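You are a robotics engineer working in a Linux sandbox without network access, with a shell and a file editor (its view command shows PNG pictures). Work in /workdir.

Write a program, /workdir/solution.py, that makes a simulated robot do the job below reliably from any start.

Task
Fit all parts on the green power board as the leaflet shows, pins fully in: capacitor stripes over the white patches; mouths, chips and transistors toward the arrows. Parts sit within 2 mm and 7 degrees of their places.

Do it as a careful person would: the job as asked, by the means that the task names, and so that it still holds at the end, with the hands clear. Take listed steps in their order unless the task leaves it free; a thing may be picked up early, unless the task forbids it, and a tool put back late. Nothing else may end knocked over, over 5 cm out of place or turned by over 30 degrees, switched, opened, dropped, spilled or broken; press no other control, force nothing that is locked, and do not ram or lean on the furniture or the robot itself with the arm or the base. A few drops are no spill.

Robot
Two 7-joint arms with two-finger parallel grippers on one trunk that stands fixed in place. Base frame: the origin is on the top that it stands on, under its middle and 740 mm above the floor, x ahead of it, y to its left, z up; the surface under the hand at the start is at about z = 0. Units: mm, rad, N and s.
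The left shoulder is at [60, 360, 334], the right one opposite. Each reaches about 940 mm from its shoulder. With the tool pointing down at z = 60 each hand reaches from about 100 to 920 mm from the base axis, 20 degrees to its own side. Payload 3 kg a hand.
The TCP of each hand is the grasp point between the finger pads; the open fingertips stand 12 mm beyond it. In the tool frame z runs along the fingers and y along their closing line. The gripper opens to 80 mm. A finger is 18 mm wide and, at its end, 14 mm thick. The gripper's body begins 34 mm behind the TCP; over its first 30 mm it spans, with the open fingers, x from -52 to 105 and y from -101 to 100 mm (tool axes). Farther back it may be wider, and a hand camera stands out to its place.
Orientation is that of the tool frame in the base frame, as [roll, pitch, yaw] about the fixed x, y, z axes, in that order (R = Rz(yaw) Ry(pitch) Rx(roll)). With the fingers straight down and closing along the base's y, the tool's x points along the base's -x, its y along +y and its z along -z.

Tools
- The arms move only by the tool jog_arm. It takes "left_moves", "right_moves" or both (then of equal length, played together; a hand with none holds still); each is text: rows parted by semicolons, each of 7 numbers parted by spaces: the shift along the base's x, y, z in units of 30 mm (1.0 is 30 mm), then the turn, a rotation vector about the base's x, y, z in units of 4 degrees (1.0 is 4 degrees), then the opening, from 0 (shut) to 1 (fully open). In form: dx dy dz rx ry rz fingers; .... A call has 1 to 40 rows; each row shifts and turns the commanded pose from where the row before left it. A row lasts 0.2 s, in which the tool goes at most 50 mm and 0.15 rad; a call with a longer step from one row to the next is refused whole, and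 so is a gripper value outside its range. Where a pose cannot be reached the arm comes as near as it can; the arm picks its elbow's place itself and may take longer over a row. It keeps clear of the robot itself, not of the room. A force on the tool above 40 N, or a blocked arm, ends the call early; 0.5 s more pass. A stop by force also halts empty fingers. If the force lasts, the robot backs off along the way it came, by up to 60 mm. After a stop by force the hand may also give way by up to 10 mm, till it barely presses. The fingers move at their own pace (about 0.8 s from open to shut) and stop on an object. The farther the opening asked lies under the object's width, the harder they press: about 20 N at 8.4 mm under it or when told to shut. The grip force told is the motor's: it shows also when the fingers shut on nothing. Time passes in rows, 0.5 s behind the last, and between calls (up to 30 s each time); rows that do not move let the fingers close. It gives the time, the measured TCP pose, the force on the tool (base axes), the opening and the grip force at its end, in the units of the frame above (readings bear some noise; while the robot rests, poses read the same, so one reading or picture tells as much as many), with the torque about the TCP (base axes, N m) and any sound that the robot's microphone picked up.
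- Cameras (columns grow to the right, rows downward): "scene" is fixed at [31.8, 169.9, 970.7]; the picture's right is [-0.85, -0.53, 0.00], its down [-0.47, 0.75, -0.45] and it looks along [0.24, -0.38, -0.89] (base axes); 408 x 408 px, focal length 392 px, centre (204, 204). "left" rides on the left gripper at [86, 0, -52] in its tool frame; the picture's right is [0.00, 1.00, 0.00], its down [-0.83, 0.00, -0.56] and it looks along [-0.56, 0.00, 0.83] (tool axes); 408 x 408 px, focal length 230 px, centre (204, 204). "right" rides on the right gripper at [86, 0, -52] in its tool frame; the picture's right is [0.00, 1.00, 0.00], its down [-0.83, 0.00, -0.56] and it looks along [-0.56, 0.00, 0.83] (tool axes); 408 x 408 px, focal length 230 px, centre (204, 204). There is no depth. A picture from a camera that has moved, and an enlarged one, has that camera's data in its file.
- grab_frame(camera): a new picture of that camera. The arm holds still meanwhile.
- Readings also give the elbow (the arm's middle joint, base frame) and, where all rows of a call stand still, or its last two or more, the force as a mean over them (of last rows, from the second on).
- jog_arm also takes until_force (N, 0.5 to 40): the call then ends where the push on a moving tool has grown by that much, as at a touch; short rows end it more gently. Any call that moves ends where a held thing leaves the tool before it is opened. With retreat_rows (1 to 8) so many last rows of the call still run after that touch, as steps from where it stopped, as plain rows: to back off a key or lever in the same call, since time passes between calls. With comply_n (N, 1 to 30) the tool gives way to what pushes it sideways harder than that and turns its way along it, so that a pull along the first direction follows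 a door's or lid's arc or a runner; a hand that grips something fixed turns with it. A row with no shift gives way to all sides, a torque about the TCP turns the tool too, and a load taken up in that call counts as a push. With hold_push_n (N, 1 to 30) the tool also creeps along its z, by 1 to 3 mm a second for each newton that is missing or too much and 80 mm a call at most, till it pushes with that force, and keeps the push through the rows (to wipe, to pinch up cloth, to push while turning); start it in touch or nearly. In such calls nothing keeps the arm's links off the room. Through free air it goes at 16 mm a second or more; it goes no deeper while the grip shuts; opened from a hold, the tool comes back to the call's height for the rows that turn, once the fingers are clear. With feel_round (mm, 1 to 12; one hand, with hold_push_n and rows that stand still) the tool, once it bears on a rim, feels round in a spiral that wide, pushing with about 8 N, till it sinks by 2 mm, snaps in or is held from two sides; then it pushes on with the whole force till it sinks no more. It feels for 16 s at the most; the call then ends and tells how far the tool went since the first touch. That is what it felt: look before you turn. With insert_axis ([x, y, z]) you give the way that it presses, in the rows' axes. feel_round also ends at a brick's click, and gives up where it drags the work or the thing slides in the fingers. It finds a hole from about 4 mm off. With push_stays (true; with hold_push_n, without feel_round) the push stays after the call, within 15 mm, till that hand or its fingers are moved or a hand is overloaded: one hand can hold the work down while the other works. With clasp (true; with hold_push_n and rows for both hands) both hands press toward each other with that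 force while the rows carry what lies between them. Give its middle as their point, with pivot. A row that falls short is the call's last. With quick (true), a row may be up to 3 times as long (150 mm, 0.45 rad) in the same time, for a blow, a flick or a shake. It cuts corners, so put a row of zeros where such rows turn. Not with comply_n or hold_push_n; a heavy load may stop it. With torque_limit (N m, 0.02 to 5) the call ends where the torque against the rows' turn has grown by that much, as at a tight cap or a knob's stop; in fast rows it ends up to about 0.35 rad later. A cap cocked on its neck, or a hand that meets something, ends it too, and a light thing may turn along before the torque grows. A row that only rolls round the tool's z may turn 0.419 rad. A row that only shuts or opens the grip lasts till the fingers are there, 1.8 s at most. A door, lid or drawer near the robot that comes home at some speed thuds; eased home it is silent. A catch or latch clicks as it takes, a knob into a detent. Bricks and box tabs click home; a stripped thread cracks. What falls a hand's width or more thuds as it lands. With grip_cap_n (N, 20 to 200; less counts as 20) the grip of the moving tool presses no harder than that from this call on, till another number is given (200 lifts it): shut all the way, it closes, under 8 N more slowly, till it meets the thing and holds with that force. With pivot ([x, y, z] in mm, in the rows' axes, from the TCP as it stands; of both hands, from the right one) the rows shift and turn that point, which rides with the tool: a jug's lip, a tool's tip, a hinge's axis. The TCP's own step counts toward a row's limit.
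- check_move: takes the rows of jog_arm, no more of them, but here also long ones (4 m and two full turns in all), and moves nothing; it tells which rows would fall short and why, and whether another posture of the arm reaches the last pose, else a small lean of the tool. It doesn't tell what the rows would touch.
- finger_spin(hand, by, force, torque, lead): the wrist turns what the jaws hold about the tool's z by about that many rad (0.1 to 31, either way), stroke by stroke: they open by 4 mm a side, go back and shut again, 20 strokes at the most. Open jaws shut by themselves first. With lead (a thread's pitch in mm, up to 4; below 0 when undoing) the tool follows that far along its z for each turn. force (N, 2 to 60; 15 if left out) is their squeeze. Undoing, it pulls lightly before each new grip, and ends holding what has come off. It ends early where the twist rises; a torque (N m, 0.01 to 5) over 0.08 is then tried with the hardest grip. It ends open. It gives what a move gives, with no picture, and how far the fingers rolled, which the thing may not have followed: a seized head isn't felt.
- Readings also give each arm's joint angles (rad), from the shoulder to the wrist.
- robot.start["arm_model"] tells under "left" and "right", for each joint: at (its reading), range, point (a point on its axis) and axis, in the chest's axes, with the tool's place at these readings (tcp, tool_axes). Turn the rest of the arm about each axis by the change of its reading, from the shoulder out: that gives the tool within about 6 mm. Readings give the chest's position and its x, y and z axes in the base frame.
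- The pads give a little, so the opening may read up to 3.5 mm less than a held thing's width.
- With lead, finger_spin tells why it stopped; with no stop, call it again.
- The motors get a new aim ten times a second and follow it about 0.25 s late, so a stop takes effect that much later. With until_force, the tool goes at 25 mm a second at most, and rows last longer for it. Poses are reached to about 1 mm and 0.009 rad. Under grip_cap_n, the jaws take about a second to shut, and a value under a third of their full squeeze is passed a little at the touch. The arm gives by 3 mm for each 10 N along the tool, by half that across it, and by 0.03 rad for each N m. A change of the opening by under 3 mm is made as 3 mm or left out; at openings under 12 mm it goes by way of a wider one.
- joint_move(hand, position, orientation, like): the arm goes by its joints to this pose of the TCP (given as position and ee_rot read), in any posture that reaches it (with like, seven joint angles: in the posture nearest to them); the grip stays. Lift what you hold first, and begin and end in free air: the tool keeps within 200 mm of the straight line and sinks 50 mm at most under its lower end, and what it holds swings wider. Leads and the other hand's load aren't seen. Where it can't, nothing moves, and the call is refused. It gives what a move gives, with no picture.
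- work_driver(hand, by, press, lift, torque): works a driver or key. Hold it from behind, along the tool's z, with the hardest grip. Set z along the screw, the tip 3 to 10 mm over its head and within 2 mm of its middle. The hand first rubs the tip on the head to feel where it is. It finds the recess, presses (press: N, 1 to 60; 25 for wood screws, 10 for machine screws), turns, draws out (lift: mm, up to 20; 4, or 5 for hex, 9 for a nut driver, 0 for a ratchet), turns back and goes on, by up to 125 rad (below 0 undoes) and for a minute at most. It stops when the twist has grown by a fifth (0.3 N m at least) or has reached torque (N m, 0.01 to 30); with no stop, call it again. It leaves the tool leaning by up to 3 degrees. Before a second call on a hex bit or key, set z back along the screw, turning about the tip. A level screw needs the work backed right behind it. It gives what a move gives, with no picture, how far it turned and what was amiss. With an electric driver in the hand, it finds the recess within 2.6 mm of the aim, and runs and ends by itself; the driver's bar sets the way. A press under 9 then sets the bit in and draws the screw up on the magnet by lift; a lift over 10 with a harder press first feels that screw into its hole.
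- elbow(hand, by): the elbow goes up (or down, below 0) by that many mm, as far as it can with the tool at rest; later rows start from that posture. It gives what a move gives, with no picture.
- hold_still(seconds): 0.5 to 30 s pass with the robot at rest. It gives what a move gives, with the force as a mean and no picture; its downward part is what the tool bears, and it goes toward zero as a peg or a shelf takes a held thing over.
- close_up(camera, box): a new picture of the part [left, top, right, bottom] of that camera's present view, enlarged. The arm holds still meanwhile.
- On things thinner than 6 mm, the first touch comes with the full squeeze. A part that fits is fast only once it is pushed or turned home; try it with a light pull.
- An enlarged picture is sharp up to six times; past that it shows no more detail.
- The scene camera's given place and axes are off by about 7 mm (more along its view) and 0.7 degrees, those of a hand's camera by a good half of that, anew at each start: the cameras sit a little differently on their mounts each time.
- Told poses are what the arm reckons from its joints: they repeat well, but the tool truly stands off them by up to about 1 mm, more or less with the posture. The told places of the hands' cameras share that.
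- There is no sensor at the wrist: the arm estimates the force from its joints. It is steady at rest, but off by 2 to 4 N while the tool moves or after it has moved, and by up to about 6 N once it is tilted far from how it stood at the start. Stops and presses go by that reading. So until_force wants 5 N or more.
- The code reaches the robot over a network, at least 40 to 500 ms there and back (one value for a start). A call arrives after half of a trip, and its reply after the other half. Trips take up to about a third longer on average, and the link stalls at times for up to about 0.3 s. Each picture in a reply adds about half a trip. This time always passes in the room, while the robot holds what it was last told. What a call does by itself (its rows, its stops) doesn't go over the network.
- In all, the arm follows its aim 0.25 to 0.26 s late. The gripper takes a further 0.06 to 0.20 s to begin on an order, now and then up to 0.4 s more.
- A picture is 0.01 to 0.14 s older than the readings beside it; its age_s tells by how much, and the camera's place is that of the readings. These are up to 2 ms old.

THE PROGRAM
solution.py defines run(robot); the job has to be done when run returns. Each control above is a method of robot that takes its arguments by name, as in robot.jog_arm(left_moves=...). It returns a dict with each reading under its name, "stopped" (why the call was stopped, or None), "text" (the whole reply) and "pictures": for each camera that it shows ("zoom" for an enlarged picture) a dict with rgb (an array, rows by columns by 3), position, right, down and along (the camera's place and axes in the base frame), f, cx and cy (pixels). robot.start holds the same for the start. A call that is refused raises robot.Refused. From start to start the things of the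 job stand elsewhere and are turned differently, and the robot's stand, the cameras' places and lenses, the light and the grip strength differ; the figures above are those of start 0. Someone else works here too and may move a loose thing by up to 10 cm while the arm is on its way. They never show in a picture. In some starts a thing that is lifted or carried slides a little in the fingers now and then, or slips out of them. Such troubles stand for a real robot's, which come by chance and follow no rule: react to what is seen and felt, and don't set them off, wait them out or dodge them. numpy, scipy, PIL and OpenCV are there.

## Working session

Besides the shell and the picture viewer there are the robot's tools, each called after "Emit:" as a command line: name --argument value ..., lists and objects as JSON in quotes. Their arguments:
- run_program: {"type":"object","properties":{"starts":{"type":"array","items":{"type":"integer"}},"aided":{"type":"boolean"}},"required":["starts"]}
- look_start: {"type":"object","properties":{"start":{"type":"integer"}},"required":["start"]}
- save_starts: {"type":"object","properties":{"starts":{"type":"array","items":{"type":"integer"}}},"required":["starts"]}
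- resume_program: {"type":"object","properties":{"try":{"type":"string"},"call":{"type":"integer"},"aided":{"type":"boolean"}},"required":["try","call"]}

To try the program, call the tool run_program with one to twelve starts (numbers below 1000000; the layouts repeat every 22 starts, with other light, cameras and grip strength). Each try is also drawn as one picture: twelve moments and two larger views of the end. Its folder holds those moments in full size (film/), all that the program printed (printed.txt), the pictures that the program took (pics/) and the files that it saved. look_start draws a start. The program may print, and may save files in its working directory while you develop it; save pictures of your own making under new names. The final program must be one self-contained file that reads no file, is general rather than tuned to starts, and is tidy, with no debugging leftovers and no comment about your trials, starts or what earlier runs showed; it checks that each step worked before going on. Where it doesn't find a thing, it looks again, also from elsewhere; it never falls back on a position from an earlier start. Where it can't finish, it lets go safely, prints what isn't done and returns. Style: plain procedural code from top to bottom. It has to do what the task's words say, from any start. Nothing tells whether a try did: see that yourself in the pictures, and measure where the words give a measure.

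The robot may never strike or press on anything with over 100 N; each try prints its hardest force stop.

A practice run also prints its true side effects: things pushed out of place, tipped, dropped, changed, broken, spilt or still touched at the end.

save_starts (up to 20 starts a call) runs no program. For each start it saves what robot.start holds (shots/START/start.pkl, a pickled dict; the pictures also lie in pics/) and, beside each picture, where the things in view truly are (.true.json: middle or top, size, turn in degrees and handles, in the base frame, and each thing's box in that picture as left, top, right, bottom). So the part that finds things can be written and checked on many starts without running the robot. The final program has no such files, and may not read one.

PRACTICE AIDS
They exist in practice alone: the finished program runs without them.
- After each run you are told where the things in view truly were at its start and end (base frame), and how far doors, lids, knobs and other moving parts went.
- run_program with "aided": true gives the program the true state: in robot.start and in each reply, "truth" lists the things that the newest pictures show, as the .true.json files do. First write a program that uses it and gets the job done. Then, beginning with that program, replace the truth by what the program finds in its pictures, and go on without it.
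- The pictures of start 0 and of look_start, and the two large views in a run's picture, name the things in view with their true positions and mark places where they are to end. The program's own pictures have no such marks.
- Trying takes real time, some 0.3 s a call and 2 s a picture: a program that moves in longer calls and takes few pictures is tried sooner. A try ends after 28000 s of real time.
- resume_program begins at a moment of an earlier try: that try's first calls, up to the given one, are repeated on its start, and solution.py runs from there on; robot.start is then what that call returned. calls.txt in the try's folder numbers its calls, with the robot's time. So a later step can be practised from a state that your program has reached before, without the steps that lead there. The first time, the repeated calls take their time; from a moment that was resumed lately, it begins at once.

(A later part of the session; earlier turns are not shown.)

```bash
cd /workdir && cat src/p8_act.py
```

```text
# ---------------------------------------------------------------- taking a part up

def set_fingers(hand, opening):
    S["opening"][hand] = min(opening, 80)
    command("jog_arm", **{hand + "_moves": row(np.zeros(6), S["opening"][hand])})


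def holds(hand, grip):
    """Whether the shut fingers stand about as wide as the part is."""
    if grip.get("rough"):
        return gap(hand) > 5
    return max(grip["width"] - 3.6, 0.7) < gap(hand) < max(grip["width"] + 3, 8)


def let_go(hand, spare):
    S["held"][hand] = None
    set_fingers(hand, max(gap(hand) + 2 + spare, 13))


def mark_covered(kind, pose):
    footprint = np.zeros(MAP_SIZE, np.float32)
    draw_part(footprint, kind, shift(0, 0, 5) @ pose)
    S["clutter"][(footprint > 0) & (S["furniture"] == 0)] = TALLEST
    map_heights()


def remember(kind, pose, first=True):
    """Notes a loose part, as the first or last of its kind to be looked at, and as a thing in the way."""
    rank = 0 if first else sum(not fit["rival"] and quality(fit) > 1 for fit in S["seen"])
    S["seen"].insert(rank, dict(kind=kind, pose=pose, score=500, colours=1, edges=1, rival=False))
    mark_covered(kind, pose)


def look_again(hand, fits, far):
    """The part's fit to a picture from far and a new one by the hand over it, or None if it is gone."""
    kind = fits[0]["kind"]
    views = [dict(far, slack=np.eye(3)), photograph(hand, middle_of(fits[0]), 36)]
    fit = best_twin(max((refine(kind, fit["pose"], views) for fit in fits), key=merit), views, 5)
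    grounded = set_down(kind, fit["pose"], views[1]["camera"][:3, 3])
    if abs(grounded[2, 3] - fit["pose"][2, 3]) < 5:
        fit = refine(kind, grounded, views, (2, 1.2, 0.7), fit["wobble"], (4, 4, 0.15, 0.3, 0.3, 0.3))
    near = judge(kind, fit["pose"], views[1:])
    return fit if near["edges"] + 0.25 * near["colours"] > 0.27 else None


def close_in(fits, view, seating, failed):
    """Brings a hand over a part and looks again from there; gives the grip, or None, and the part's pose."""
    kind, pose, ready, looks = fits[0]["kind"], fits[0]["pose"], None, 0
    for _ in range(9):
        grip = choose_grip(kind, pose, seating, failed, ready)
        if grip is None:
            break
        hand, T = grip["hand"], back(pose @ grip["pose"], STANDOFF)
        near = hand == ready and (apart(tool(hand), T)[1] < 35 or looks > 2)
        work_with(hand)
        if not travel(hand, T):
            failed.append((hand, pose @ grip["pose"]))
            continue
        set_fingers(hand, grip["opening"])
        if near:
            return grip, pose
        fits = [look_again(hand, fits, view)]
        if fits[0] is None:
            if setbacks(pose) > 1:
                failed.append((hand, pose @ grip["pose"]))
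            break
        pose, ready, looks = fits[0]["pose"], hand, looks + 1
    return None, pose


def setbacks(pose):
    """Counts one more try that came to nothing at this pose, and gives their number."""
    S["setbacks"].append(pose)
    return sum(apart(pose, other)[0] < 8 for other in S["setbacks"])


def take_hold(grip, kind, pose):
    """Moves in from the standoff and shuts the fingers; tells whether they hold the part."""
    hand, T = grip["hand"], pose @ grip["pose"]
    follow(hand, [T], step=5, until_force=12)
    if apart(tool(hand), T)[0] < 2.5:
        set_fingers(hand, 0)
        if holds(hand, grip):
            S["held"][hand] = kind
            return True
        set_fingers(hand, grip["opening"])
    follow(hand, [back(T, STANDOFF)], step=15)
    return False


def pry(grip):
    """Draws a held part out of the foam by tilting the hand over a fingertip that stands on it."""
    hand, fulcrum = grip["hand"], grip["fulcrum"]
    T = S["aim"][hand]
    limit = 0.07 * np.linalg.norm((fulcrum - T[:3, 3])[:2])  # the torque at which the fingertip bears 70 N
    for _ in range(4):
        left = np.arange(apart(T, tool(hand))[1], grip["degrees"], 0.8)
        if len(left) < 3 or follow(hand, [shift(0, 0, -4) @ tilted(T, fulcrum, d) for d in left], 1.5, torque_limit=limit):
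            break


def foam_shift(before, after):
    """How far the foam round the hand goes along with it between two pictures: near 0 not at all, near 1 wholly."""
    ground = on_level(before, pixel_grid(before), FOAM_TOP)
    there = project(after, ground)
    clear = 1 - cv2.dilate(things_in(before) & things_in(after), disc(4))
    near = np.linalg.norm(ground - before["tool"][:3, 3], axis=2) < 80
    near &= (clear & sample(clear, there, cv2.BORDER_CONSTANT)) > 0
    first, second = (likeness(cv2.GaussianBlur(view["rgb"], (0, 0), 1.5), "foam") > 0.5 for view in (before, after))
    unlike_bench = (first != (sample(second.astype(np.uint8), there) > 0))[near].sum()
    return unlike_bench / (unlike_bench + (first != second)[near].sum() + 1)


def foam_follows(hand):
    """Lifts the held part a little and moves it aside; tells whether the foam goes along."""
    T, views = shift(0, 0, 10) @ S["aim"][hand], []
    asides = [shift(*S["board"][:3, :3] @ [x, y, 3]) @ T for x, y in arc(17, start=45, step=90)]
    for P in (T, max(asides, key=lambda P: min(hand_room(P, gap(hand), 6), 5) - 9 * (effort(hand, [P]) is None))):
        follow(hand, [P], step=4)
        views.append(photograph(hand, P[:3, 3], 200))
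    if foam_shift(*views) < 0.6:
        return False
    follow(hand, [T, shift(0, 0, -7) @ T], step=4)
    return True


def lift(grip, kind, pose):
    """Raises a part that the fingers have shut on; tells whether the hand has it, and nothing else with it."""
    hand = grip["hand"]
    if grip["use"] == "pry":
        pry(grip)
    if sticks_in_foam(kind, pose) and foam_follows(hand):
        let_go(hand, RELEASE)
    follow(hand, [shift(0, 0, 6) @ S["aim"][hand], lifted(S["aim"][hand])], step=12)
    S.pop("lost at", None)
    return bool(S["held"][hand])


def slide(grip, pose):
    """Presses lightly on a part with the shut fingers and draws it out of a tight spot; gives its new pose."""
    hand, T = grip["hand"], pose @ grip["pose"]
    follow(hand, [back(T, 6)], step=10, until_force=15)
    follow(hand, [shift(0, 0, -3) @ T], step=1, until_force=9)
    start = tool(hand)
    follow(hand, [shift(*grip["way"]) @ S["aim"][hand]], step=4, until_force=20)
    pose = shift(*(tool(hand) - start)[:2, 3], 0) @ pose
    follow(hand, [shift(0, 0, 8) @ S["aim"][hand], lifted(S["aim"][hand])], step=12)
    return pose


def fetch(fits, view, seating, failed):
    """Takes up a part and gives the grip; or else tries to make it easier to take up, and gives None."""
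    kind = fits[0]["kind"]
    grip, pose = close_in(fits, view, seating, failed)
    if grip is None:
        remember(kind, pose, first=False)
        if seating and setbacks(pose) > 2:
            make_room(carry(pose, MODELS[kind]["middle"]))
            failed.clear()
        return None
    hand, T = grip["hand"], pose @ grip["pose"]
    if grip["use"] == "slide":
        pose = slide(grip, pose)
    elif take_hold(grip, kind, pose) and lift(grip, kind, pose):
        return grip
    failed.append((hand, T))
    remember(kind, pose)
    return None


def make_room(spot):
    """Moves the nearest other loose part away from a spot."""
    near = [fit for fit in S["seen"] if lies_near(fit, spot, 110) and not lies_near(fit, spot, 12) and not fit["rival"]]
    for candidate in sorted(near, key=lambda fit: np.linalg.norm(middle_of(fit) - spot))[:3]:
        found = examine(candidate)
        grip = found and fetch(*found, [], [])
        if grip:
            put_down(grip, candidate["kind"], [])
            return


def put_down(grip, kind, seating):
    """Leaves the held part on free ground or, if there is no way to any, on what is under it."""
    hand, bumps = grip["hand"], 0
    work_with(hand)
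    for wish in (seating, seating, [], []):
        T, pose = S["held"][hand] and rest_spot(hand, kind, grip, wish) or (None, None)
        if T is not None and travel(hand, shift(0, 0, STANDOFF) @ T):
            if follow(hand, [shift(0, 0, 14) @ T], step=12, until_force=12):
                follow(hand, [shift(0, 0, 0.3) @ T], step=2, until_force=7)
            if tool(hand)[2, 3] < T[2, 3] + 7 or bumps:
                break
            bumps += 1
            follow(hand, [shift(0, 0, STANDOFF) @ T], step=15)
        if T is not None:
            mark_covered(kind, pose)
    else:
        follow(hand, [placed(S["aim"][hand], [*S["aim"][hand][:2, 3], 15])], step=4, until_force=7)
    if S["held"][hand]:
        pose = tool(hand) @ inverse(grip["pose"])
        let_go(hand, SPARE)
        remember(kind, pose)
    follow(hand, [back(S["aim"][hand], STANDOFF)], step=15)


# ---------------------------------------------------------------- the part in the hand

def held_view(holder, camera, kind, grip):
    """A picture of the held part by either hand's camera, in the frame of the tool that holds it."""
    view = photograph(camera, carry(tool(holder) @ inverse(grip["pose"]), MODELS[kind]["middle"]), 33)
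    T = inverse(tool(holder))
    return dict(view, camera=T @ view["camera"], blinds=[(T @ B, pack) for B, pack in view["blinds"]],
                slack=T[:3, :3] * (camera != holder), up=T[:3, 2])


def measure_held(kind, grip, views):
    """The grip as the pictures show it, or None if they don't show the part in the fingers."""
    guess, trust = inverse(grip["pose"]), (3, 1, 3, 0.1, 0.3, 0.3)
    fit = refine(kind, guess, views, trust=trust)
    if fit["edges"] < 0.45:
        slips = [shift(x, 0, z + 6) @ turn("y", degrees) @ shift(0, 0, -6) @ guess
                 for x, z in ((0, 0), (5, 0), (-5, 0), (0, 5), (0, -5)) for degrees in (0, -20, 20, -40, 40)]
        slips = sorted((refine(kind, T, views, (3, 2), trust=trust) for T in slips), key=lambda f: -f["score"])
        fit = max(fit, refine(kind, slips[0]["pose"], views, trust=trust), key=lambda f: f["score"])
    fit = best_twin(fit, views, 10, (0,), trust=trust)
    return dict(grip, pose=inverse(fit["pose"])) if convincing(fit) else None


def meet(holder, grip, other_pose):
    """Brings the held part to where the other hand can get to this pose on it, and that hand near."""
    other = OTHER[holder]
    station = meeting({holder: grip["pose"], other: other_pose}) if S["held"][holder] else None
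    if station is None:
        return False
    if apart(S["aim"][holder], station @ grip["pose"])[1] > 20 or apart(S["aim"][holder], station @ grip["pose"])[0] > 30:
        work_with(holder)
    return travel(holder, station @ grip["pose"]) and S["held"][holder] and travel(other, back(station @ other_pose, APPROACH))


def hand_over(grip, kind, seating):
    """Passes the part to the other hand. Gives the grip of whichever hand had it last."""
    giver, taker = grip["hand"], OTHER[grip["hand"]]
    taking = best_taking(grip, seating)
    for _ in range(4):
        if taking is None or not meet(giver, grip, taking["pose"]):
            break
        S["opening"][taker] = taking["width"] + SPARE
        follow(taker, [back(S["aim"][taker], STANDOFF - APPROACH)], step=20)
        measured = measure_held(kind, grip, [held_view(giver, camera, kind, grip) for camera in HANDS])
        if measured:
            grip, pose = measured, tool(giver) @ inverse(measured["pose"])
            taking = best_taking(grip, seating, inverse(pose) @ tool(taker))
            if taking and apart(tool(taker), pose @ taking["pose"])[1] < 30:
                S["opening"][taker] = taking["width"] + SPARE
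                follow(taker, [back(pose @ taking["pose"], 25)], step=12)
                if take_hold(dict(taking, opening=taking["width"] + SPARE), kind, pose):
                    let_go(giver, SPARE - 2)
                    follow(giver, [back(S["aim"][giver], 30), back(S["aim"][giver], APPROACH)], step=20)
                    return taking
        follow(taker, [back(S["aim"][taker], APPROACH - STANDOFF)], step=20)
        if not measured:
            break
    return grip


def inspect(grip, kind):
    """Shows the held part to the other hand's camera from two sides; gives the true grip, or None."""
    holder, viewer = grip["hand"], OTHER[grip["hand"]]
    foot = inverse(grip["pose"])[2, 3]
    poses = [shift(0, 0, foot + 12) @ turn("x", 180) @ turn("z", side) @ turn("y", -100) @ DOWN @ shift(0, 0, -45)
             for side in range(0, 360, 15)]
    near = inverse(tool(holder)) @ tool(viewer)
    for V in [min(poses, key=lambda V: apart(V, near)[1])] * int(np.linalg.norm(near[:3, 3]) < 200) + poses[6::12] + poses[::12]:
        if meet(holder, grip, grip["pose"] @ V):
            break
    else:
        return None
    S["opening"][viewer] = 60
    follow(viewer, [back(S["aim"][viewer], -APPROACH)], step=30)
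    views = [held_view(holder, camera, kind, grip) for camera in (holder, viewer)]
    roll = np.clip(max(np.degrees(S["arms"][holder]["range"][6] - joints(holder)[6] + [0.3, -0.3]), key=abs), -150, 150)
    follow(holder, [S["aim"][holder] @ turn("z", roll * k) for k in (0.5, 1)])
    views.append(held_view(holder, viewer, kind, grip))
    follow(viewer, [back(S["aim"][viewer], APPROACH)], step=30)
    measured = S["held"][holder] and measure_held(kind, grip, views)
    return dict(measured, seen=own_fit(kind, measured, views[0]), gap=gap(holder)) if measured else None


def own_fit(kind, grip, view):
    """The part's pose in the hand as that hand's camera alone has it."""
    return refine(kind, inverse(grip["pose"]), [view], (2, 1.2, 0.7), trust=(0.5, 0.5, 0.5, 0.02, 0.02, 0.02))


# ---------------------------------------------------------------- setting a part into its place

def sight_place(hand, number, grip):
    """The place's pose as this arm reckons it here, from the rings round its holes."""
    board = S["board of"][hand]
    place = board @ place_pose(number)
    hover = shift(0, 0, HOVER) @ place @ grip["pose"]
    aside = (place[:3, 3] - (hover @ S["mount"][hand])[:3, 3]) * [1, 1, 0]
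    expected = carry(board, holes(missing()))
    expected = expected[np.linalg.norm(expected - place[:3, 3], axis=1) < 45]
    for share in (0.9, 0.6, 0.3, 0):
        T = shift(*aside * share + [0, 0, 12]) @ hover
        row = project(dict(S["lens"][hand], camera=T @ S["mount"][hand]), place[:3, 3])[1]
        if (row > 35 and hand_is_clear(hand, T, 6) or share == 0) and effort(hand, [T]) is not None and travel(hand, T):
            rings = find_rings(photograph(hand, place[:3, 3], 42), place[:3, 3], 50)
            i, j = pair_up(expected, rings, 3.5, 0.7)
            if len(i):
                return shift(*(rings[j] - expected[i]).mean(0)) @ place
    return place


def settle(hand, T):
    """Moves to a pose and takes out what the joints' play leaves over."""
    follow(hand, [T], step=12)
    for _ in range(2):
        error = (T[:3, 3] - tool(hand)[:3, 3]) * [1, 1, 0]
        if np.linalg.norm(error) > 0.25:
            follow(hand, [shift(*0.8 * error) @ S["aim"][hand]])


def peck(hand, seat):
    """Lowers the part till it touches, at spot after spot, until its pins go in; tells whether they did."""
    offsets = [(0, 0), *arc(0.9, step=60, end=300), *arc(1.7, start=15, step=30)]
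    for x, y in offsets:
        T = shift(x, y, 0) @ seat
        follow(hand, [placed(T, [*S["aim"][hand][:2, 3], T[2, 3] + PIN_LENGTH + 2])])
        settle(hand, shift(0, 0, PIN_LENGTH + 2) @ T)
        for force in (6, 9):
            follow(hand, [placed(T, [*S["aim"][hand][:2, 3], T[2, 3] - 2.5])], step=1, until_force=force)
            height = tool(hand)[2, 3] - seat[2, 3]
            if height < 1 or PIN_LENGTH - 1.5 < height < PIN_LENGTH + 0.5:
                break
        if height < 2 or not S["held"][hand]:
            return height < 2
    return False


def has_slipped(grip, kind, distance, degrees):
    """Whether the hand's own camera shows the part otherwise than when it was measured."""
    hand = grip["hand"]
    if not S["held"][hand] or abs(gap(hand) - grip["gap"]) > 1:
        return True
    now = own_fit(kind, grip, held_view(hand, hand, kind, grip))
    moved, turned = apart(grip["seen"]["pose"], now["pose"])
    return moved > distance or turned > degrees or now["edges"] < 0.5 * grip["seen"]["edges"]


def set_in(grip, kind, number):
    """Takes the held part to its place and lowers it in; tells whether it went in."""
    hand = grip["hand"]
    work_with(hand)
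    seat = sight_place(hand, number, grip) @ grip["pose"]
    if not S["held"][hand] or not travel(hand, shift(0, 0, HOVER) @ seat) or has_slipped(grip, kind, 0.8, 2.5):
        return False
    done = follow(hand, [shift(0, 0, 14) @ seat], step=8, until_force=12) and peck(hand, seat) and not has_slipped(grip, kind, 2, 7)
    if done:
        let_go(hand, RELEASE - 1)
    follow(hand, [shift(0, 0, HOVER + 6 + seat[2, 3] - S["aim"][hand][2, 3]) @ S["aim"][hand]], step=12)
    return done


def seatable(grip, number):
    """The measured grip, or the same on the part turned round where that is as good, if it can seat the part."""
    for degrees in (0, 180) if PLACES[number][0] in EITHER_WAY else (0,):
        flip = turn("z", degrees)
        turned = dict(grip, pose=flip @ grip["pose"], seen=dict(grip["seen"], pose=grip["seen"]["pose"] @ flip))
        if seat_effort(grip["hand"], number, turned) is not None:
            return turned
    return None


def deliver(grip, number, seating):
    """Sets a held part into its place and gives the hand that did it; or else puts the part down and gives None."""
    kind = PLACES[number][0]
    if grip["use"] == "hand over":
        grip = hand_over(grip, kind, seating)
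    for _ in range(4 if grip["use"] == "seat" else 0):
        measured = S["held"][grip["hand"]] and inspect(grip, kind)
        if not measured:
            break
        grip = seatable(measured, number)
        if grip is None:
            grip = measured
            break
        if set_in(grip, kind, number):
            return grip["hand"]
    if S["held"][grip["hand"]]:
        put_down(grip, kind, seating)
    return None


# ---------------------------------------------------------------- the job

def sits(number, view):
    """Whether a picture shows the part fully down in its place and the right way round."""
    kind, board = PLACES[number][0], S["board of"][view["hand"]]
    place = board @ place_pose(number)
    others = [(board @ place_pose(n), MODELS[PLACES[n][0]]["pack"]) for n in S["fitted"] if n != number]
    view = dict(view, blinds=view["blinds"] + [(T, pack) for T, pack in others if apart(T, place)[0] < 75])
    fit = refine(kind, place, [view], trust=(0.15, 0.15, 3, 0.03, 0.03, 0.03))
    turned = judge(kind, fit["pose"] @ turn("z", 180), [view])
    moved, tilted = apart(fit["pose"], place)
    return convincing(fit) and moved < 2 and tilted < 6 and turned["score"] < fit["score"] + 10


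def confirm(number, hand=None):
    """Whether a part sits in its place, as the hand over it or a camera from one of several sides shows."""
    middle = carry(S["board"] @ place_pose(number), MODELS[PLACES[number][0]]["middle"])
    if hand and sits(number, photograph(hand, middle, 36)):
        return True
    for stand in ((150, 65), (170, 90), (190, 50)):
        view = look(middle, 36, [stand] + FROM_NEAR)
        if view and sits(number, view):
            return True
    return False


def strike_off(number):
    """Counts a part that doesn't sit in its place as a loose one again."""
    place = S["board"] @ place_pose(number)
    S["fitted"].remove(number)
    S["lost at"] = [place[:3, 3]] * 2
    remember(PLACES[number][0], place)


def fit_part(number):
    """Finds a part for this place and fits it, starting over where a step goes wrong."""
    kind, failed, seating = PLACES[number][0], [], seating_grips(number)
    for _ in range(16 if seating else 0):
        found = locate(kind)
        if found is None:
            break
        grip = fetch(*found, seating, failed)
        hand = grip and deliver(grip, number, seating)
        if hand:
            S["fitted"].append(number)
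            map_heights()
            if confirm(number, hand):
                return True
            strike_off(number)
    return False


def prepare():
    """Finds the board, learns the cameras' mounts and looks over the bench."""
    for hand in HANDS:
        park(hand)
    if not find_board():
        return False
    S["board of"] = {hand: S["board"] for hand in HANDS}
    map_furniture()
    map_heights()
    for hand in HANDS[::-1]:
        calibrate(hand)
    S["board"] = S["board of"]["right"]
    map_furniture()
    map_heights()
    survey(list(SHAPES), SURVEY, FROM_ABOVE)
    return True


def check_board():
    """Looks over all fitted parts once more, and strikes off those that no longer sit."""
    unsure = list(S["fitted"])
    for x, elevation in itertools.product((-80, 0, 80), (90, 60)):
        view = look(carry(S["board"], [x, 0, BOARD_TOP + 12]), 85, [(220, elevation)] + FROM_NEAR)
        unsure = [n for n in unsure if not (view and abs(PLACES[n][1] - x) < 45 and sits(n, view))]
    for number in unsure:
        if not confirm(number):
            strike_off(number)


def missing():
    return [number for number in range(len(PLACES)) if number not in S["fitted"]]


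def finish():
    """Lowers what a hand still holds till it touches, lets go, and folds both arms."""
    for hand in HANDS:
        if S["held"][hand]:
            follow(hand, [placed(tool(hand), [*tool(hand)[:2, 3], 15])], step=4, until_force=7)
            let_go(hand, SPARE)
            follow(hand, [back(S["aim"][hand], STANDOFF)], step=15)
        park(hand)


def run(robot):
    S.update({"robot": robot, "reading": robot.start, "working": "right", "fitted": [], "seen": [], "setbacks": []})
    S.update(held={hand: None for hand in HANDS}, aim={hand: tool(hand) for hand in HANDS},
             opening={hand: gap(hand) for hand in HANDS})
    read_arm_model()
    read_mounts()
    if prepare():
        for _ in range(2):
            for number in missing():
                fit_part(number)
            check_board()
            if not missing():
                break
    else:
        print("The board was not found.")
    finish()
    for number in missing():
        print("Not fitted: part %d of the leaflet, a %s." % (number + 1, PLACES[number][0]))
```

```bash
cd /workdir && cat src/p1_data.py src/p6_survey.py
```

```text
# ---------------------------------------------------------------- the board, the bench and the hand

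BOARD_TOP = 21.8
FOAM_TOP = 8
TALLEST = 36
PIN_LENGTH = 4.5

# The places of the leaflet, in its order: kind, x, y and turn on the board.
PLACES = [
    ("relay", -97, 0, 0), ("film capacitor", -11, 50, 0), ("film capacitor", 91, 50, 0),
    ("fuse holder", -59, 50, 0),
    ("orange terminal", 115, -48, 90), ("green terminal", -107, 46, -90),
    ("drum inductor", 81, -48, 0), ("drum inductor", 49, -48, 0),
    ("small capacitor", -55, -48, 0), ("small capacitor", -30, -48, 0),
    ("small capacitor", -5, -48, 0), ("small capacitor", 20, -48, 0),
    ("control card", -97, -48, 0), ("transformer", 65, 0, 0), ("ring choke", 40, 50, 0),
    ("large capacitor", -53, 0, 0), ("large capacitor", -15, 0, 0),
    ("heat sink", 24, 0, 90), ("heat sink", 107, 0, -90),
]

PINS = {
    "relay": [(-10, -4), (-10, 4), (10, 0)],
    "film capacitor": [(-11, 0), (11, 0)],
    "fuse holder": [(-11, 0), (11, 0)],
    "orange terminal": [(-4, 0), (4, 0)],
    "green terminal": [(-8, 0), (0, 0), (8, 0)],
    "drum inductor": [(-5, 0), (5, 0)],
    "small capacitor": [(0, -4), (0, 4)],
    "control card": [(-12, 0), (-4, 0), (12, 0)],
    "transformer": [(-12, 14), (0, 14), (12, 14), (-10, -14), (10, -14)],
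    "ring choke": [(-10, -6), (-10, 6), (10, -6), (10, 6)],
    "large capacitor": [(0, -5), (0, 5)],
    "heat sink": [(-12.6, 0), (12.6, 0)],
}

# What stands on the bench, in the board's frame: x from, to, y from, to, height.
FURNITURE = [
    (-140, 140, -75, 75, 25), (-121, 121, -75, 75, BOARD_TOP),  # the board's carrier
    (585, 700, -560, 560, 2000), (-900, 700, 452, 560, 2000),  # walls
]
BINS = [(-407, 330, 2), (423, 330, -2)]  # x, y and turn
BIN = [(-74, 74, -118, 118, 129), (-55, 55, -118, 104, 75)]  # its walls, and its low front and inside
LEAFLETS = [(-219, 216), (-900, -608)]  # x from, to; they lean back at 60 degrees from y = 245
MAP_CORNER = np.array([-900, -560])
MAP_SIZE = (1600, 1120)
MAST = (-60, 0, 68)  # x, y and radius, in the base frame

# The hand as boxes in the tool frame; a finger's y counts from its pad.
FINGER = [(-9, 9, 0, 14, -1, 12), (-9.5, 9.5, 0, 18, -8, -1), (-10, 10, 4, 22, -15, -8), (-10.5, 10.5, 9, 25, -34, -15)]
PALM = [(-19, 19, -102, 102, -108, -34), (-53, -19, -17, 17, -81, -42), (72, 109, -14, 14, -84, -47),
        (19, 80, -5, 5, -99, -70), (-45, 45, -95, 45, -160, -108)]
ARM_RADII = np.array([90, 62, 62, 60, 60, 60, 62, 65, 60, 60, 65, 62, 72, 55, 62, 55, 48, 40, 45, 42, 24, 28])
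# What the robot keeps clear of its arms' feet: balls round the hand, as x, y, z and radius.
HAND_BALLS = np.array([(0, -78, -57, 37), (0, 0, -57, 37), (0, 78, -57, 37), (96, 0, -54, 21),
                       (0, -22, -34, 56), (0, 22, -34, 56), (0, 0, -140, 78)])
ARM_MARGIN = 3
JOINT_MARGIN = 0.06  # rad
TUCKED = np.array([0, -1.3, 0, 2.7, 0, 1.74, 0])  # the joint angles of an arm that waits
ROUND = ("drum inductor", "small capacitor", "large capacitor")
EITHER_WAY = ("film capacitor", "fuse holder", "drum inductor", "ring choke")

# ---------------------------------------------------------------- looking for the loose parts

SURVEY = [(-390, -160), (-390, 150), (-130, 150), (-130, -160), (130, -160), (130, 150), (390, 150), (390, -160)]
FARTHER = [(-620, -160), (-620, 150), (-280, 300), (0, 0), (280, 300), (500, 0), (280, -330), (0, -300), (-280, -330)]
FROM_ABOVE = [(400, 90), (400, 70), (330, 60)]  # distances and elevations of the camera
FROM_ASIDE = [(340, 65), (340, 55), (300, 90)]
FROM_NEAR = [(230, 90), (230, 75), (320, 90), (320, 70), (230, 60), (400, 60)]


def pixel_grid(view):
    return np.stack(np.meshgrid(*[np.arange(len(view["rgb"]))] * 2), -1)


def open_bench(view):
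    """The pixels of a picture in which neither furniture nor the hand's own fingers hide the bench."""
    pixels, fingers = pixel_grid(view), np.zeros(view["bare"].shape, np.uint8)
    for side in (1, -1):
        boxes = [(-13, 13, -3, 21, -15, 15), (-16, 16, 5, 55, -40, -15)]
        corners = np.vstack([block("black", b[0:2], b[2:4], b[4:6])[1] for b in boxes]) + [0, view["gap"] / 2, 0]
        outline = np.rint(project(view, carry(view["tool"], corners * [1, side, 1]))).astype(np.int32)
        cv2.fillConvexPoly(fingers, cv2.convexHull(outline), 1)
    hidden = [S["furniture"][map_cells(on_level(view, pixels, z))] > z for z in (10, 20, 45, 75, 100, 128, 180)]
    return ~np.any(hidden, axis=0) & (fingers == 0)


def things_in(view):
    """The pixels that show neither mat nor foam, without specks, seams and the holes in the foam."""
    scale = view["f"] / view["camera"][2, 3]
    mask = cv2.morphologyEx((view["bare"] < 0.3).astype(np.uint8), cv2.MORPH_CLOSE, disc(0.7 * scale))
    return cv2.morphologyEx(mask, cv2.MORPH_OPEN, disc(2.8 * scale))


def silhouette(fit, view, margin):
    """The pixels of a fitted part, and those within a margin of it."""
    outline = np.rint(project(view, carry(fit["pose"], MODELS[fit["kind"]]["corners"]))).astype(np.int32)
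    own = cv2.fillConvexPoly(np.zeros(view["bare"].shape, np.uint8), cv2.convexHull(outline), 1)
    return cv2.dilate(own, disc(margin * view["f"] / view["camera"][2, 3])) > 0


def surroundings(fit, view):
    """The shares of bare bench, and of the part's own colour, just round a fit."""
    around = silhouette(fit, view, 4) & ~silhouette(fit, view, 2)
    if not around.any():
        return 0, 1
    bare = view["bare"][around]
    return bare.mean(), (likeness(view["rgb"][around], MARKS[fit["kind"]][0][0]) * (1 - bare)).mean()


def stands_out(fit, view):
    """Whether a fit is a thing of its own, and not just a corner of something bigger of its colour."""
    return surroundings(fit, view)[1] < 0.4


def note_bench(view, without=None):
    """Enters in the maps where a picture shows foam and loose things, leaving out the part of one fit."""
    things, usable = things_in(view), open_bench(view).astype(np.uint8)
    i, j = map_cells(on_level(view, [(0, 0), (0, 407), (407, 0), (407, 407)], 0))
    i, j = np.meshgrid(np.arange(i.min(), i.max() + 1), np.arange(j.min(), j.max() + 1), indexing="ij")
    cells = np.stack([i + MAP_CORNER[0], j + MAP_CORNER[1], np.full_like(i, FOAM_TOP)], -1)
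    pixels = project(view, carry(S["board"], cells))
    seen = sample(usable, pixels, cv2.BORDER_CONSTANT) > 0
    known = seen & (sample(view["pads"] | (1 - things), pixels) > 0)
    S["foam"][i[known], j[known]] = sample(view["pads"], pixels)[known]
    if without:
        things[silhouette(without, view, 3)] = 0
    S["clutter"][i[seen], j[seen]] = TALLEST * sample(things, pixels)[seen]
    underside = carry(without["pose"], MODELS[without["kind"]]["corners"])[:, 2].min() if without else 0
    if underside > FOAM_TOP + 3:  # what the part lies on is no higher than that
        near = np.linalg.norm((carry(S["board"], cells) - middle_of(without))[..., :2], axis=2) < 40
        S["clutter"][i[near], j[near]] = np.minimum(S["clutter"][i[near], j[near]], int(underside))


def rough_fit(kind, view, spot, reach):
    tries = [refine(kind, set_down(kind, T, view["camera"][:3, 3]), [view], (3, 2), trust=ON_BENCH)
             for _, T in match_templates(kind, view, spot, reach, RESTING)[:2]]
    return max(tries, key=lambda f: f["score"])


def spot_parts(view, kinds):
    """Rough fits of all parts of these kinds that a picture from far above may show."""
    scale = view["f"] / view["camera"][2, 3]
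    things = things_in(view)
    things[cv2.dilate(cv2.morphologyEx(things, cv2.MORPH_OPEN, disc(24 * scale)), disc(scale)) > 0] = 0
    things *= open_bench(view)
    density = cv2.GaussianBlur(things.astype(np.float32), (0, 0), 5 * scale)
    peaks = np.argwhere((density > 0.45) & (density == cv2.dilate(density, disc(12 * scale))))[:, ::-1]
    areas = {paint: cv2.boxFilter(likeness(view["rgb"], paint) * things, -1, (int(40 * scale),) * 2) * 1600 for paint in PAINTS}
    fits, done = [], []
    for pixel in peaks:
        spot = on_level(view, pixel, 12)
        if all(np.linalg.norm(spot - other) > 10 for other in done):
            done.append(spot)
            fits += [rough_fit(kind, view, spot, 14) for kind in kinds
                     if any(areas[paint][pixel[1], pixel[0]] > least for paint, least in MARKS[kind])]
    return [f for f in fits if f["colours"] > 0.1 and stands_out(f, view)]


def middle_of(fit):
    return carry(fit["pose"], MODELS[fit["kind"]]["middle"])


def lies_near(fit, spot, distance):
    return np.linalg.norm((middle_of(fit) - spot)[:2]) < distance


def is_loose(fit):
    """Whether a fit is not just one of the parts that are in the board already."""
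    return not any(lies_near(fit, (S["board"] @ place_pose(n))[:3, 3], 11) for n in S["fitted"])


def quality(fit):
    return fit["colours"] + 2 * fit["edges"]


def sort_out(fits):
    """The fits, the best first, with a mark on those whose place a better one explains."""
    kept = []
    for fit in sorted(fits, key=lambda f: -f["score"]):
        near = [other for other in kept if lies_near(other, middle_of(fit), 14)]
        if all(other["kind"] != fit["kind"] for other in near):
            kept.append(dict(fit, rival=bool(near)))
    return sorted(kept, key=lambda f: f["rival"] - quality(f))


def convincing(fit):
    return fit["colours"] > 0.05 and fit["edges"] > 0.25


def scan(target, kinds, stands):
    """Looks over a stretch of the bench and notes the parts of these kinds that lie there."""
    view = look(target * [1, 1, 0], 190, stands)
    if view:
        note_bench(view)
        S["seen"] = sort_out(S["seen"] + spot_parts(view, kinds))
        map_heights()


def scan_board(kind):
    """Looks for a part that has fallen on the board."""
    view = look(S["board"][:3, 3], 150, FROM_ASIDE[::-1])
    spots = carry(S["board"], [(x, y, BOARD_TOP + 8) for x in range(-120, 121, 30) for y in range(-60, 61, 30)])
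    fits = [rough_fit(kind, view, spot, 18) for spot in spots] if view else []
    S["seen"] = sort_out(S["seen"] + sort_out([f for f in fits if is_loose(f) and convincing(f)])[:2])


def survey(kinds, spots, stands):
    for x, y in spots:
        scan(carry(S["board"], [x, y, 0]), kinds, stands)


def examine(candidate):
    """A close look at a part that was seen from afar: its likeliest fits and the picture, or None if it is not there."""
    kind, spot = candidate["kind"], middle_of(candidate)
    S["seen"] = [fit for fit in S["seen"] if fit is not candidate]
    view = look(spot, 80, FROM_NEAR)
    for reach in (16, 60) if view else ():
        fits = recognise(kind, view, spot, reach)
        if not (convincing(fits[0]) and quality(fits[0]) > 0.9 and is_loose(fits[0]) and stands_out(fits[0], view)):
            continue
        there = middle_of(fits[0])
        rivals = [recognise(other, view, there, 14)[0]
                  for other in {f["kind"] for f in S["seen"] if lies_near(f, there, 14)} - {kind}]
        if all(rival["score"] < fits[0]["score"] or not lies_near(rival, there, 12) for rival in rivals):
            aside = surroundings(fits[0], view)[0] < 0.4 and look(there, 60, [(200, 55), (260, 55), (260, 45)])
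            if aside:
                fits[0] = best_height(fits[0], [view, dict(aside, slack=np.eye(3))])
            S["seen"] = [f for f in S["seen"] if not lies_near(f, there, 12)]
            note_bench(view, fits[0])
            map_heights()
            return fits, view
    return None


def locate(kind):
    """Finds a loose part of this kind, looking farther and farther afield."""
    lost = S.pop("lost at", [])
    if lost:
        for spot in np.linspace(*lost, 1 + int(np.linalg.norm((lost[0] - lost[1])[:2]) / 150)):
            scan(spot, [kind], FROM_ASIDE[::-1])
        scan_board(kind)
    for stage in range(7):
        missed = []
        while candidate := next((fit for fit in S["seen"] if fit["kind"] == kind), None):
            if found := examine(candidate):
                return found
            missed.append(middle_of(candidate))
        if stage == 0 and missed:
            scan(missed[0], [kind], FROM_ASIDE[::-1])
        elif stage == 2:
            scan_board(kind)
        elif 0 < stage < 6:
            survey([kind], FARTHER if stage in (3, 5) else SURVEY, FROM_ABOVE if stage < 4 else FROM_ASIDE)
    return None
```

```bash
cd /workdir && cat dev/dbg.py dev/full.py dev/fake.py dev/l.py dev/load.py dev/sub.py; nproc
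```

```text
import time as _t, pickle as _pk, collections as _co, traceback as _tb, re as _re, zlib as _z
np.set_printoptions(precision=2,suppress=True,linewidth=160)
_T=_co.defaultdict(lambda:[0,0.]); _LOG=open('log.txt','w'); _PF=open('pics.pkl','wb'); _EF=open('ev.pkl','wb'); _D=[0]; _NP=[0]; _CNT=_co.Counter()
_NAMES={'blue relay':'relay','yellow film capacitor':'film capacitor','large transformer':'transformer','red control card':'control card'}
def log(*a): print('%4d %4.0f'%(S.get('calls',0),S['reading']['t']),' '*_D[0],*a,file=_LOG,flush=True)
_command=command
def command(name,**k):
    t=_t.time(); held=dict(S['held'])
    try: r=_command(name,**k); S['calls']=S.get('calls',0)+1
    except S['robot'].Refused as e:
        log('REFUSED',name,k.get('hand'),np.round(k.get('position',0)),str(e)[:70]); raise
    finally: _T[name][0]+=1; _T[name][1]+=_t.time()-t
    if r.get('truth') is not None: S['truth']=r['truth']
    if r.get('stopped') and 'as much as was asked' not in r['stopped']:
        log('STOP',name,S.get('tag'),r['stopped'][:110],tool('left')[:3,3].round(),tool('right')[:3,3].round()); _CNT['STOP']+=1
    if held!=S['held']: log('LOST',S.get('tag'),held,S['lost at'][0].round()); _CNT['LOST']+=1
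    m=_re.search(r'[^.\n]*(thud|sound|click|crack)[^.\n]*',r.get('text',''))
    if m: log('SOUND',m.group(0)[:120]); _CNT['SOUND']+=1
    return r
_photograph=photograph
def photograph(hand,target,radius):
    v=_photograph(hand,target,radius); v['n']=_NP[0]; _NP[0]+=1
    d={k:x for k,x in v.items() if k not in('bare','pads')}
    _pk.dump(dict(d,rgb=cv2.imencode('.png',v['rgb'].round().astype(np.uint8))[1],truth=S.get('truth'),target=np.array(target),tag=S.get('tag'),call=S['calls'],joints={h:joints(h) for h in HANDS},tools={h:tool(h) for h in HANDS},gaps={h:gap(h) for h in HANDS},fitted=list(S['fitted'])),_PF); _PF.flush(); return v
def _slim(x):
    if isinstance(x,dict): return {k:_slim(v) for k,v in x.items() if k not in('rgb','bare','pads')}
    if isinstance(x,(list,tuple)): return [_slim(v) for v in x[:6]]
    return x
def _true(kind,p):
    c=[(np.linalg.norm(np.array(x['centre'])[:2]-p[:2]),i) for i,x in enumerate(S.get('truth') or []) if _NAMES.get(x['name'],x['name'])==kind and 'centre' in x]
    return (min(c)[0],S['truth'][min(c)[1]]) if c else (None,None)
def _say(x):
    if isinstance(x,dict) and 'score' in x:
        return '<%s %s t%.0f s%.0f c%.2f e%.2f p%.2f>'%(x['kind'][:7],' '.join('%.0f'%v for v in middle_of(x)),angle(x['pose'][:3,2],[0,0,1]),x['score'],x['colours'],x['edges'],x.get('pins',0))
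    if isinstance(x,dict) and 'width' in x: return '{%s %s w%.0f%s c%.1f %s sl%.0f cl%.0f}'%(x.get('hand')[0],x.get('use','B')+'R'*bool(x.get('rough')),x['width'],'+%.0f'%(x['opening']-x['width']) if 'opening' in x else '',x['cost'],' '.join('%.1f'%v for v in x['pose'][:3,3]),angle(x['pose'][:3,2],[0,0,-1]),np.degrees(np.arctan2(-x['pose'][0,1],x['pose'][1,1])))
    if isinstance(x,dict) and 'camera' in x: return 'pic%d'%x['n']
    if isinstance(x,np.ndarray): return '('+' '.join('%.0f'%v for v in (x[:3,3] if x.shape==(4,4) else x.ravel()))+')'
    if isinstance(x,(list,tuple)): return '['+' '.join(_say(v) for v in x[:3])+']' if len(x)<5 and not(x and isinstance(x[0],dict) and 'score' in x[0]) else '[%d %s]'%(len(x),_say(x[0]))
    return str(x)
def _wrap(name,args=(),tag=False,only=None,extra=None):
    f=globals()[name]
    def g(*a,**k):
        old=S.get('tag'); t=_t.process_time(); c=S.get('calls',0); n=_NP[0]
        if tag: S['tag']=name
        _D[0]+=1
        try: r=f(*a,**k)
        finally: _D[0]-=1; S['tag']=old
        if only is None or only(r):
            _CNT[name]+=1
            log(name,*[_say(a[i]) for i in args],'->',_say(r),extra(a,r) if extra else '','p%d-%d'%(n,_NP[0]-1) if _NP[0]>n else '','cpu%.0f'%(_t.process_time()-t) if _t.process_time()-t>8 else '')
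            _pk.dump((name,_slim(a),_slim(r),c,S.get('calls',0),list(S['fitted']),n,_NP[0]),_EF); _EF.flush()
        return r
    globals()[name]=g
def _vs(f):
    d,x=_true(f['kind'],middle_of(f))
    return '' if d is None else 'T:d%.0f dz%.0f t%d'%(d,carry(f['pose'],MODELS[f['kind']]['middle']-[0,0,2.2])[2]-x['centre'][2],x.get('tilt',-1))
_gaps=lambda a,r:'g%.1f/%.1f'%(gap('left'),gap('right'))
_wrap('examine',(0,),True,extra=lambda a,r:_vs(r[0][0]) if r else _vs(a[0]))
_wrap('look_again',(),True,extra=lambda a,r:_vs(r or a[1][0]))
for _n,_a in (('take_hold',()),('pry',()),('hand_over',()),('inspect',())): _wrap(_n,_a,True,extra=_gaps)
_wrap('foam_follows',(),True,extra=lambda a,r:'F%s'%np.round(S['reading'][a[0]+'_wrist_force']).astype(int)); _wrap('foam_shift')
for _n,_a in (('survey',()),('scan',(0,)),('scan_board',()),('slide',(1,)),('put_down',()),('set_in',(2,)),('sight_place',()),('peck',()),('calibrate',(0,)),('has_slipped',())): _wrap(_n,_a,True)
for _n,_a in (('make_room',(0,)),('measure_held',(2,)),('own_fit',()),('seating_grips',(0,)),('sits',(0,1))): _wrap(_n,_a)
_wrap('choose_grip',(),only=lambda r:_D[0]<2 and S.get('tag')!='put_down')
for _n,_a in (('travel',(0,1)),('meet',(0,)),('meeting',()),('rest_spot',()),('seatable',()),('look',(0,)),('park',(0,)),('convincing',())): _wrap(_n,_a,only=lambda r,_n=_n:(r is None or r is False or r is np.False_) and _n!='convincing')
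_follow=follow
def follow(hand,poses,step=42.,**o):
    r=_follow(hand,poses,step,**o)
    if S.get('tag') in('slide','pry') or not r: log('follow',hand[0],r,'M%.2f'%np.linalg.norm(S['reading'][hand+'_moment']),o.get('until_force',''),'off',difference(poses[-1],tool(hand))[:3].round(1),'F',S['reading'][hand+'_wrist_force'],'' if r or S['reading']['stopped'] else ' '.join(_re.findall(r'[^.\n]*(?:short|would meet|reach)[^.\n]*',S['reading']['text']))[:140])
    return r
def _verdict(n):
    kind=PLACES[n][0]; P=S['board']@place_pose(n); d,x=_true(kind,P[:3,3])
    if d is None or d>20: return None,'?'
    m=180 if kind in EITHER_WAY else 360; e=(x['yaw']-np.degrees(np.arctan2(P[1,0],P[0,0]))+m/2)%m-m/2
    return d<3 and abs(e)<7 and x['tilt']<5 and x['foot_top_z'][0]<19.5,'d%.1f y%.0f t%d z%d'%(d,e,x['tilt'],x['foot_top_z'][0])
_confirm=confirm
def confirm(n,hand=None):
    S['tag']='confirm'; r=_confirm(n,hand); S['tag']=None; ok,text=_verdict(n); log('CONFIRM',n,r,'truth',ok,text)
    if ok is not None and ok!=r: _CNT['wrong verdict %d'%n]+=1
    return r if not TRUST_TRUTH or not S.get('truth') else (r or ok is not False) if ok is not False or r else False
def checkpoint():
    keep={k:v for k,v in S.items() if k not in('robot','reading','heights','furniture','truth')}
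    open('cp%d.pkl'%S['calls'],'wb').write(_z.compress(_pk.dumps(keep),1))
_locate=locate
def locate(kind):
    checkpoint(); log('--- locate',kind); return _locate(kind)
_fit_part=fit_part
def fit_part(n):
    t=S['reading']['t']; c=_CNT.copy(); log('=====',n,PLACES[n][0]); r=_fit_part(n); d=_CNT-c
    log('RESULT',n,r,'%.0fs'%(S['reading']['t']-t),' '.join('%s%d'%(k,d[k]) for k,lim in(('examine',1),('pry',0),('slide',0),('put_down',0),('inspect',1),('peck',1),('survey',0),('LOST',0),('STOP',0),('travel',0)) if d[k]>lim)); return r
def restore(robot,path):
    S.update(_pk.loads(_z.decompress(open(path,'rb').read()))); S.update(robot=robot,reading=robot.start); f,c=S['foam'],S['clutter']
    map_furniture(); S.update(foam=f,clutter=c); map_heights()
TRUST_TRUTH=True
TRUST_TRUTH=False
_wrap('check_board',(),True); _wrap('strike_off',(0,))
_run=run
def run(robot):
    import glob
    try:
        if robot.start['t']>1:
            restore(robot,glob.glob('/workdir/runs/%s/cp%d.pkl'%RESUME)[0])
            for n in NUMBERS or missing():
                if n not in S['fitted']: fit_part(n)
            if not NUMBERS: check_board()
            finish()
        else: _run(robot)
    except Exception: log(_tb.format_exc()); print(_tb.format_exc()[-500:])
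    checkpoint(); log('END',missing(),dict(_CNT)); print('missing',missing(),'cpu',round(_t.process_time()))
NUMBERS=[]
exec(open('/workdir/dev/load.py').read())
TRACE=[]
def setq(h,q):
    T=forward(h,q)[0]; S['reading'].update({h+'_position':T[:3,3],h+'_ee_rot':Rotation.from_matrix(T[:3,:3]).as_euler('xyz'),h+'_joint angles':np.array(q)}); S['aim'][h]=T
def follow(hand,poses,step=42.,**o):
    for T in poses:
        for P in line(S['aim'][hand],T):
            q=posture(hand,P,joints(hand))
            if q is None or np.abs(q-joints(hand)).max()>1: TRACE.append(('fail',hand)); return False
            setq(hand,q)
    TRACE.append(('line',hand,joints(hand))); return True
def swing(hand,end): TRACE.append(('swing',hand,joints(hand),end)); setq(hand,end); return True
def load(run,pic,held=None):
    D=dump(run); p=D['pics'][pic]; state(run,p['call']); at(p); S['held']={h:None for h in HANDS}; S['opening']=dict(p['gaps']); TRACE.clear()
    if held: S['held'][held]='x'
    return D,p
def bf(p): return carry(inverse(S['board']),p).round()
import sys,re,glob
# l.py run:part[:from:count] ...
for a in sys.argv[1:]:
    run,part,*r=a.split(':'); lo=int(r[0]) if r else 0; cnt=int(r[1]) if len(r)>1 else 30
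    L=open(glob.glob('/workdir/runs/%s/log.txt'%(run if '_' in run else sorted(glob.glob('/workdir/runs/*_start'+run))[-1].split('/')[-1]))[0]).read().split('\n'); on=False; out=[]
    for l in L:
        if '===== ' in l: on=l.split('===== ')[1].split()[0]==part
        if not on or re.search(r'--- locate|own_fit|seating_grips|  meet |follow . True|SOUND|scan|LOST|has_slipped -> False|sight_place ->|foam_shift|inspect -> \{',l): continue
        if 'follow' in l and 'foam' not in l and ('joint 7' in l or l.rstrip().endswith(']')): continue
        l=re.sub(r'^\s*(\d+)\s+\d+',r'\1',l); l=re.sub(r' +',' ',l)
        l=re.sub(r'examine <[^>]*> -> \[\[4 ','EX ',l); l=re.sub(r'\] pic\d+\]','',l); l=re.sub(r'(p\d+)-\d+',r'\1',l); l=re.sub(r'<[a-z ]+ (?=[-\d])','<',l)
        for x,y in (('choose_grip ->','G'),('look_again ->','LA'),('take_hold ->','TH'),('measure_held','MH'),('put_down -> None','PD'),('the commanded pose is now the measured one',''),('-> ',''),('stopped',''),('the held thing left the tool','LOST'),('False','F'),('True','T'),('hand over','HO'),('examine','EX'),('-0.0','0'),('0.0','0'),('pic','')): l=l.replace(x,y)
        l=re.sub(r'(\{\S+ \S+ \S+ c[\d.]+) [-\d.]+ [-\d.]+ ([-\d]+)\.?\d*',r'\1 z\2',l)
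        l=l.strip()[:120]
        if out and re.sub(r'^\d+','',out[-1])==re.sub(r'^\d+','',l): continue
        out.append(l)
    print('##',a,len(out)); print(' | '.join(out[lo:lo+cnt]))
import glob as _g,time
exec(open('/workdir/dev/o.py').read())
for _f in sorted(_g.glob('/workdir/src/p*.py')): exec(compile(open(_f).read(),_f,'exec'))
SILK=np.ones(3)
NAMES={'blue relay':'relay','yellow film capacitor':'film capacitor','large transformer':'transformer','red control card':'control card'}
def V(p): return mark_bench(dict(p,gap=p["gaps"][p["hand"]],rgb=p["rgb"].astype(np.float32),blinds=p.get("blinds",[(S["board"],CARRIER)])))
def world(D):
    S.update(D['S']); S['fitted']=[]; S['seen']=[]; map_furniture(); [note_bench(V(p)) for p in D['pics'] if p['tag']=='survey']; map_heights()
def overlay(fit,view,size=300,rad=32,draw=True,gam=.75):
    m=MODELS[fit['kind']]; view=shifted(view,fit['wobble']); c=carry(fit['pose'],m['middle']); px=project(view,c); s=size/2/(view['f']*rad/np.linalg.norm(c-view['camera'][:3,3]))
    A=np.array([[s,0,size/2-s*px[0]],[0,s,size/2-s*px[1]]]); im=cv2.warpAffine(view['rgb'],A,(size,size),flags=cv2.INTER_CUBIC); im=(255*(np.clip(im,0,255)/255)**gam).astype(np.uint8)
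    if draw:
      for me,col in ((measure_edges,(0,255,255)),(measure_pins,(255,0,255))):
        r=me(m,fit['pose'],view,.6)
        for p,e,o in zip(project(view,r[:,:3])@A[:,:2].T+A[:,2],r[:,7],r[:,6]):
            cv2.circle(im,(int(p[0]*16),int(p[1]*16)),12,col if e>.25 and abs(o)<.4 else (255,60,0),-1,cv2.LINE_AA,4)
      cv2.putText(im,'%.0f c%.2f e%.2f p%.2f'%(fit['score'],fit['colours'],fit['edges'],fit['pins']),(2,12),0,.42,(255,255,255))
    return im
def desc(f):
    T=f['pose']; return '%-16s %s tilt %.0f sc %.0f c%.2f e%.2f p%.2f'%(f['kind'],carry(T,MODELS[f['kind']]['middle']-[0,0,2.2]).round(1),angle(T[:3,2],[0,0,1]),f['score'],f['colours'],f['edges'],f['pins'])
def state(run,call=10**9):
    S.update(cp(run,call)); f,c=S['foam'],S['clutter']; map_furniture(); S.update(foam=f,clutter=c); map_heights()
def at(p):
    S['reading']={}
    for h in HANDS: S['reading'].update({h+'_position':p['tools'][h][:3,3],h+'_ee_rot':Rotation.from_matrix(p['tools'][h][:3,:3]).as_euler('xyz'),h+'_joint angles':p['joints'][h],h+'_finger_gap':p['gaps'][h]}); S['aim'][h]=p['tools'][h]
def sub(path, *pairs):
    s=open('/workdir/'+path).read()
    for a,b in pairs:
        assert s.count(a)==1,(path,a,s.count(a))
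        s=s.replace(a,b)
    open('/workdir/'+path,'w').write(s)
def redef(path,name,text):
    import re
    s=open('/workdir/'+path).read(); i=s.index('def %s('%name); m=re.search(r'\n\n\n|\n*\Z',s[i:]); 
    t=text.strip('\n'); j=i+m.start()
    open('/workdir/'+path,'w').write(s[:i]+t+s[j:] if t else (s[:i]+s[j:].lstrip('\n')).rstrip('\n')+'\n')
2
```

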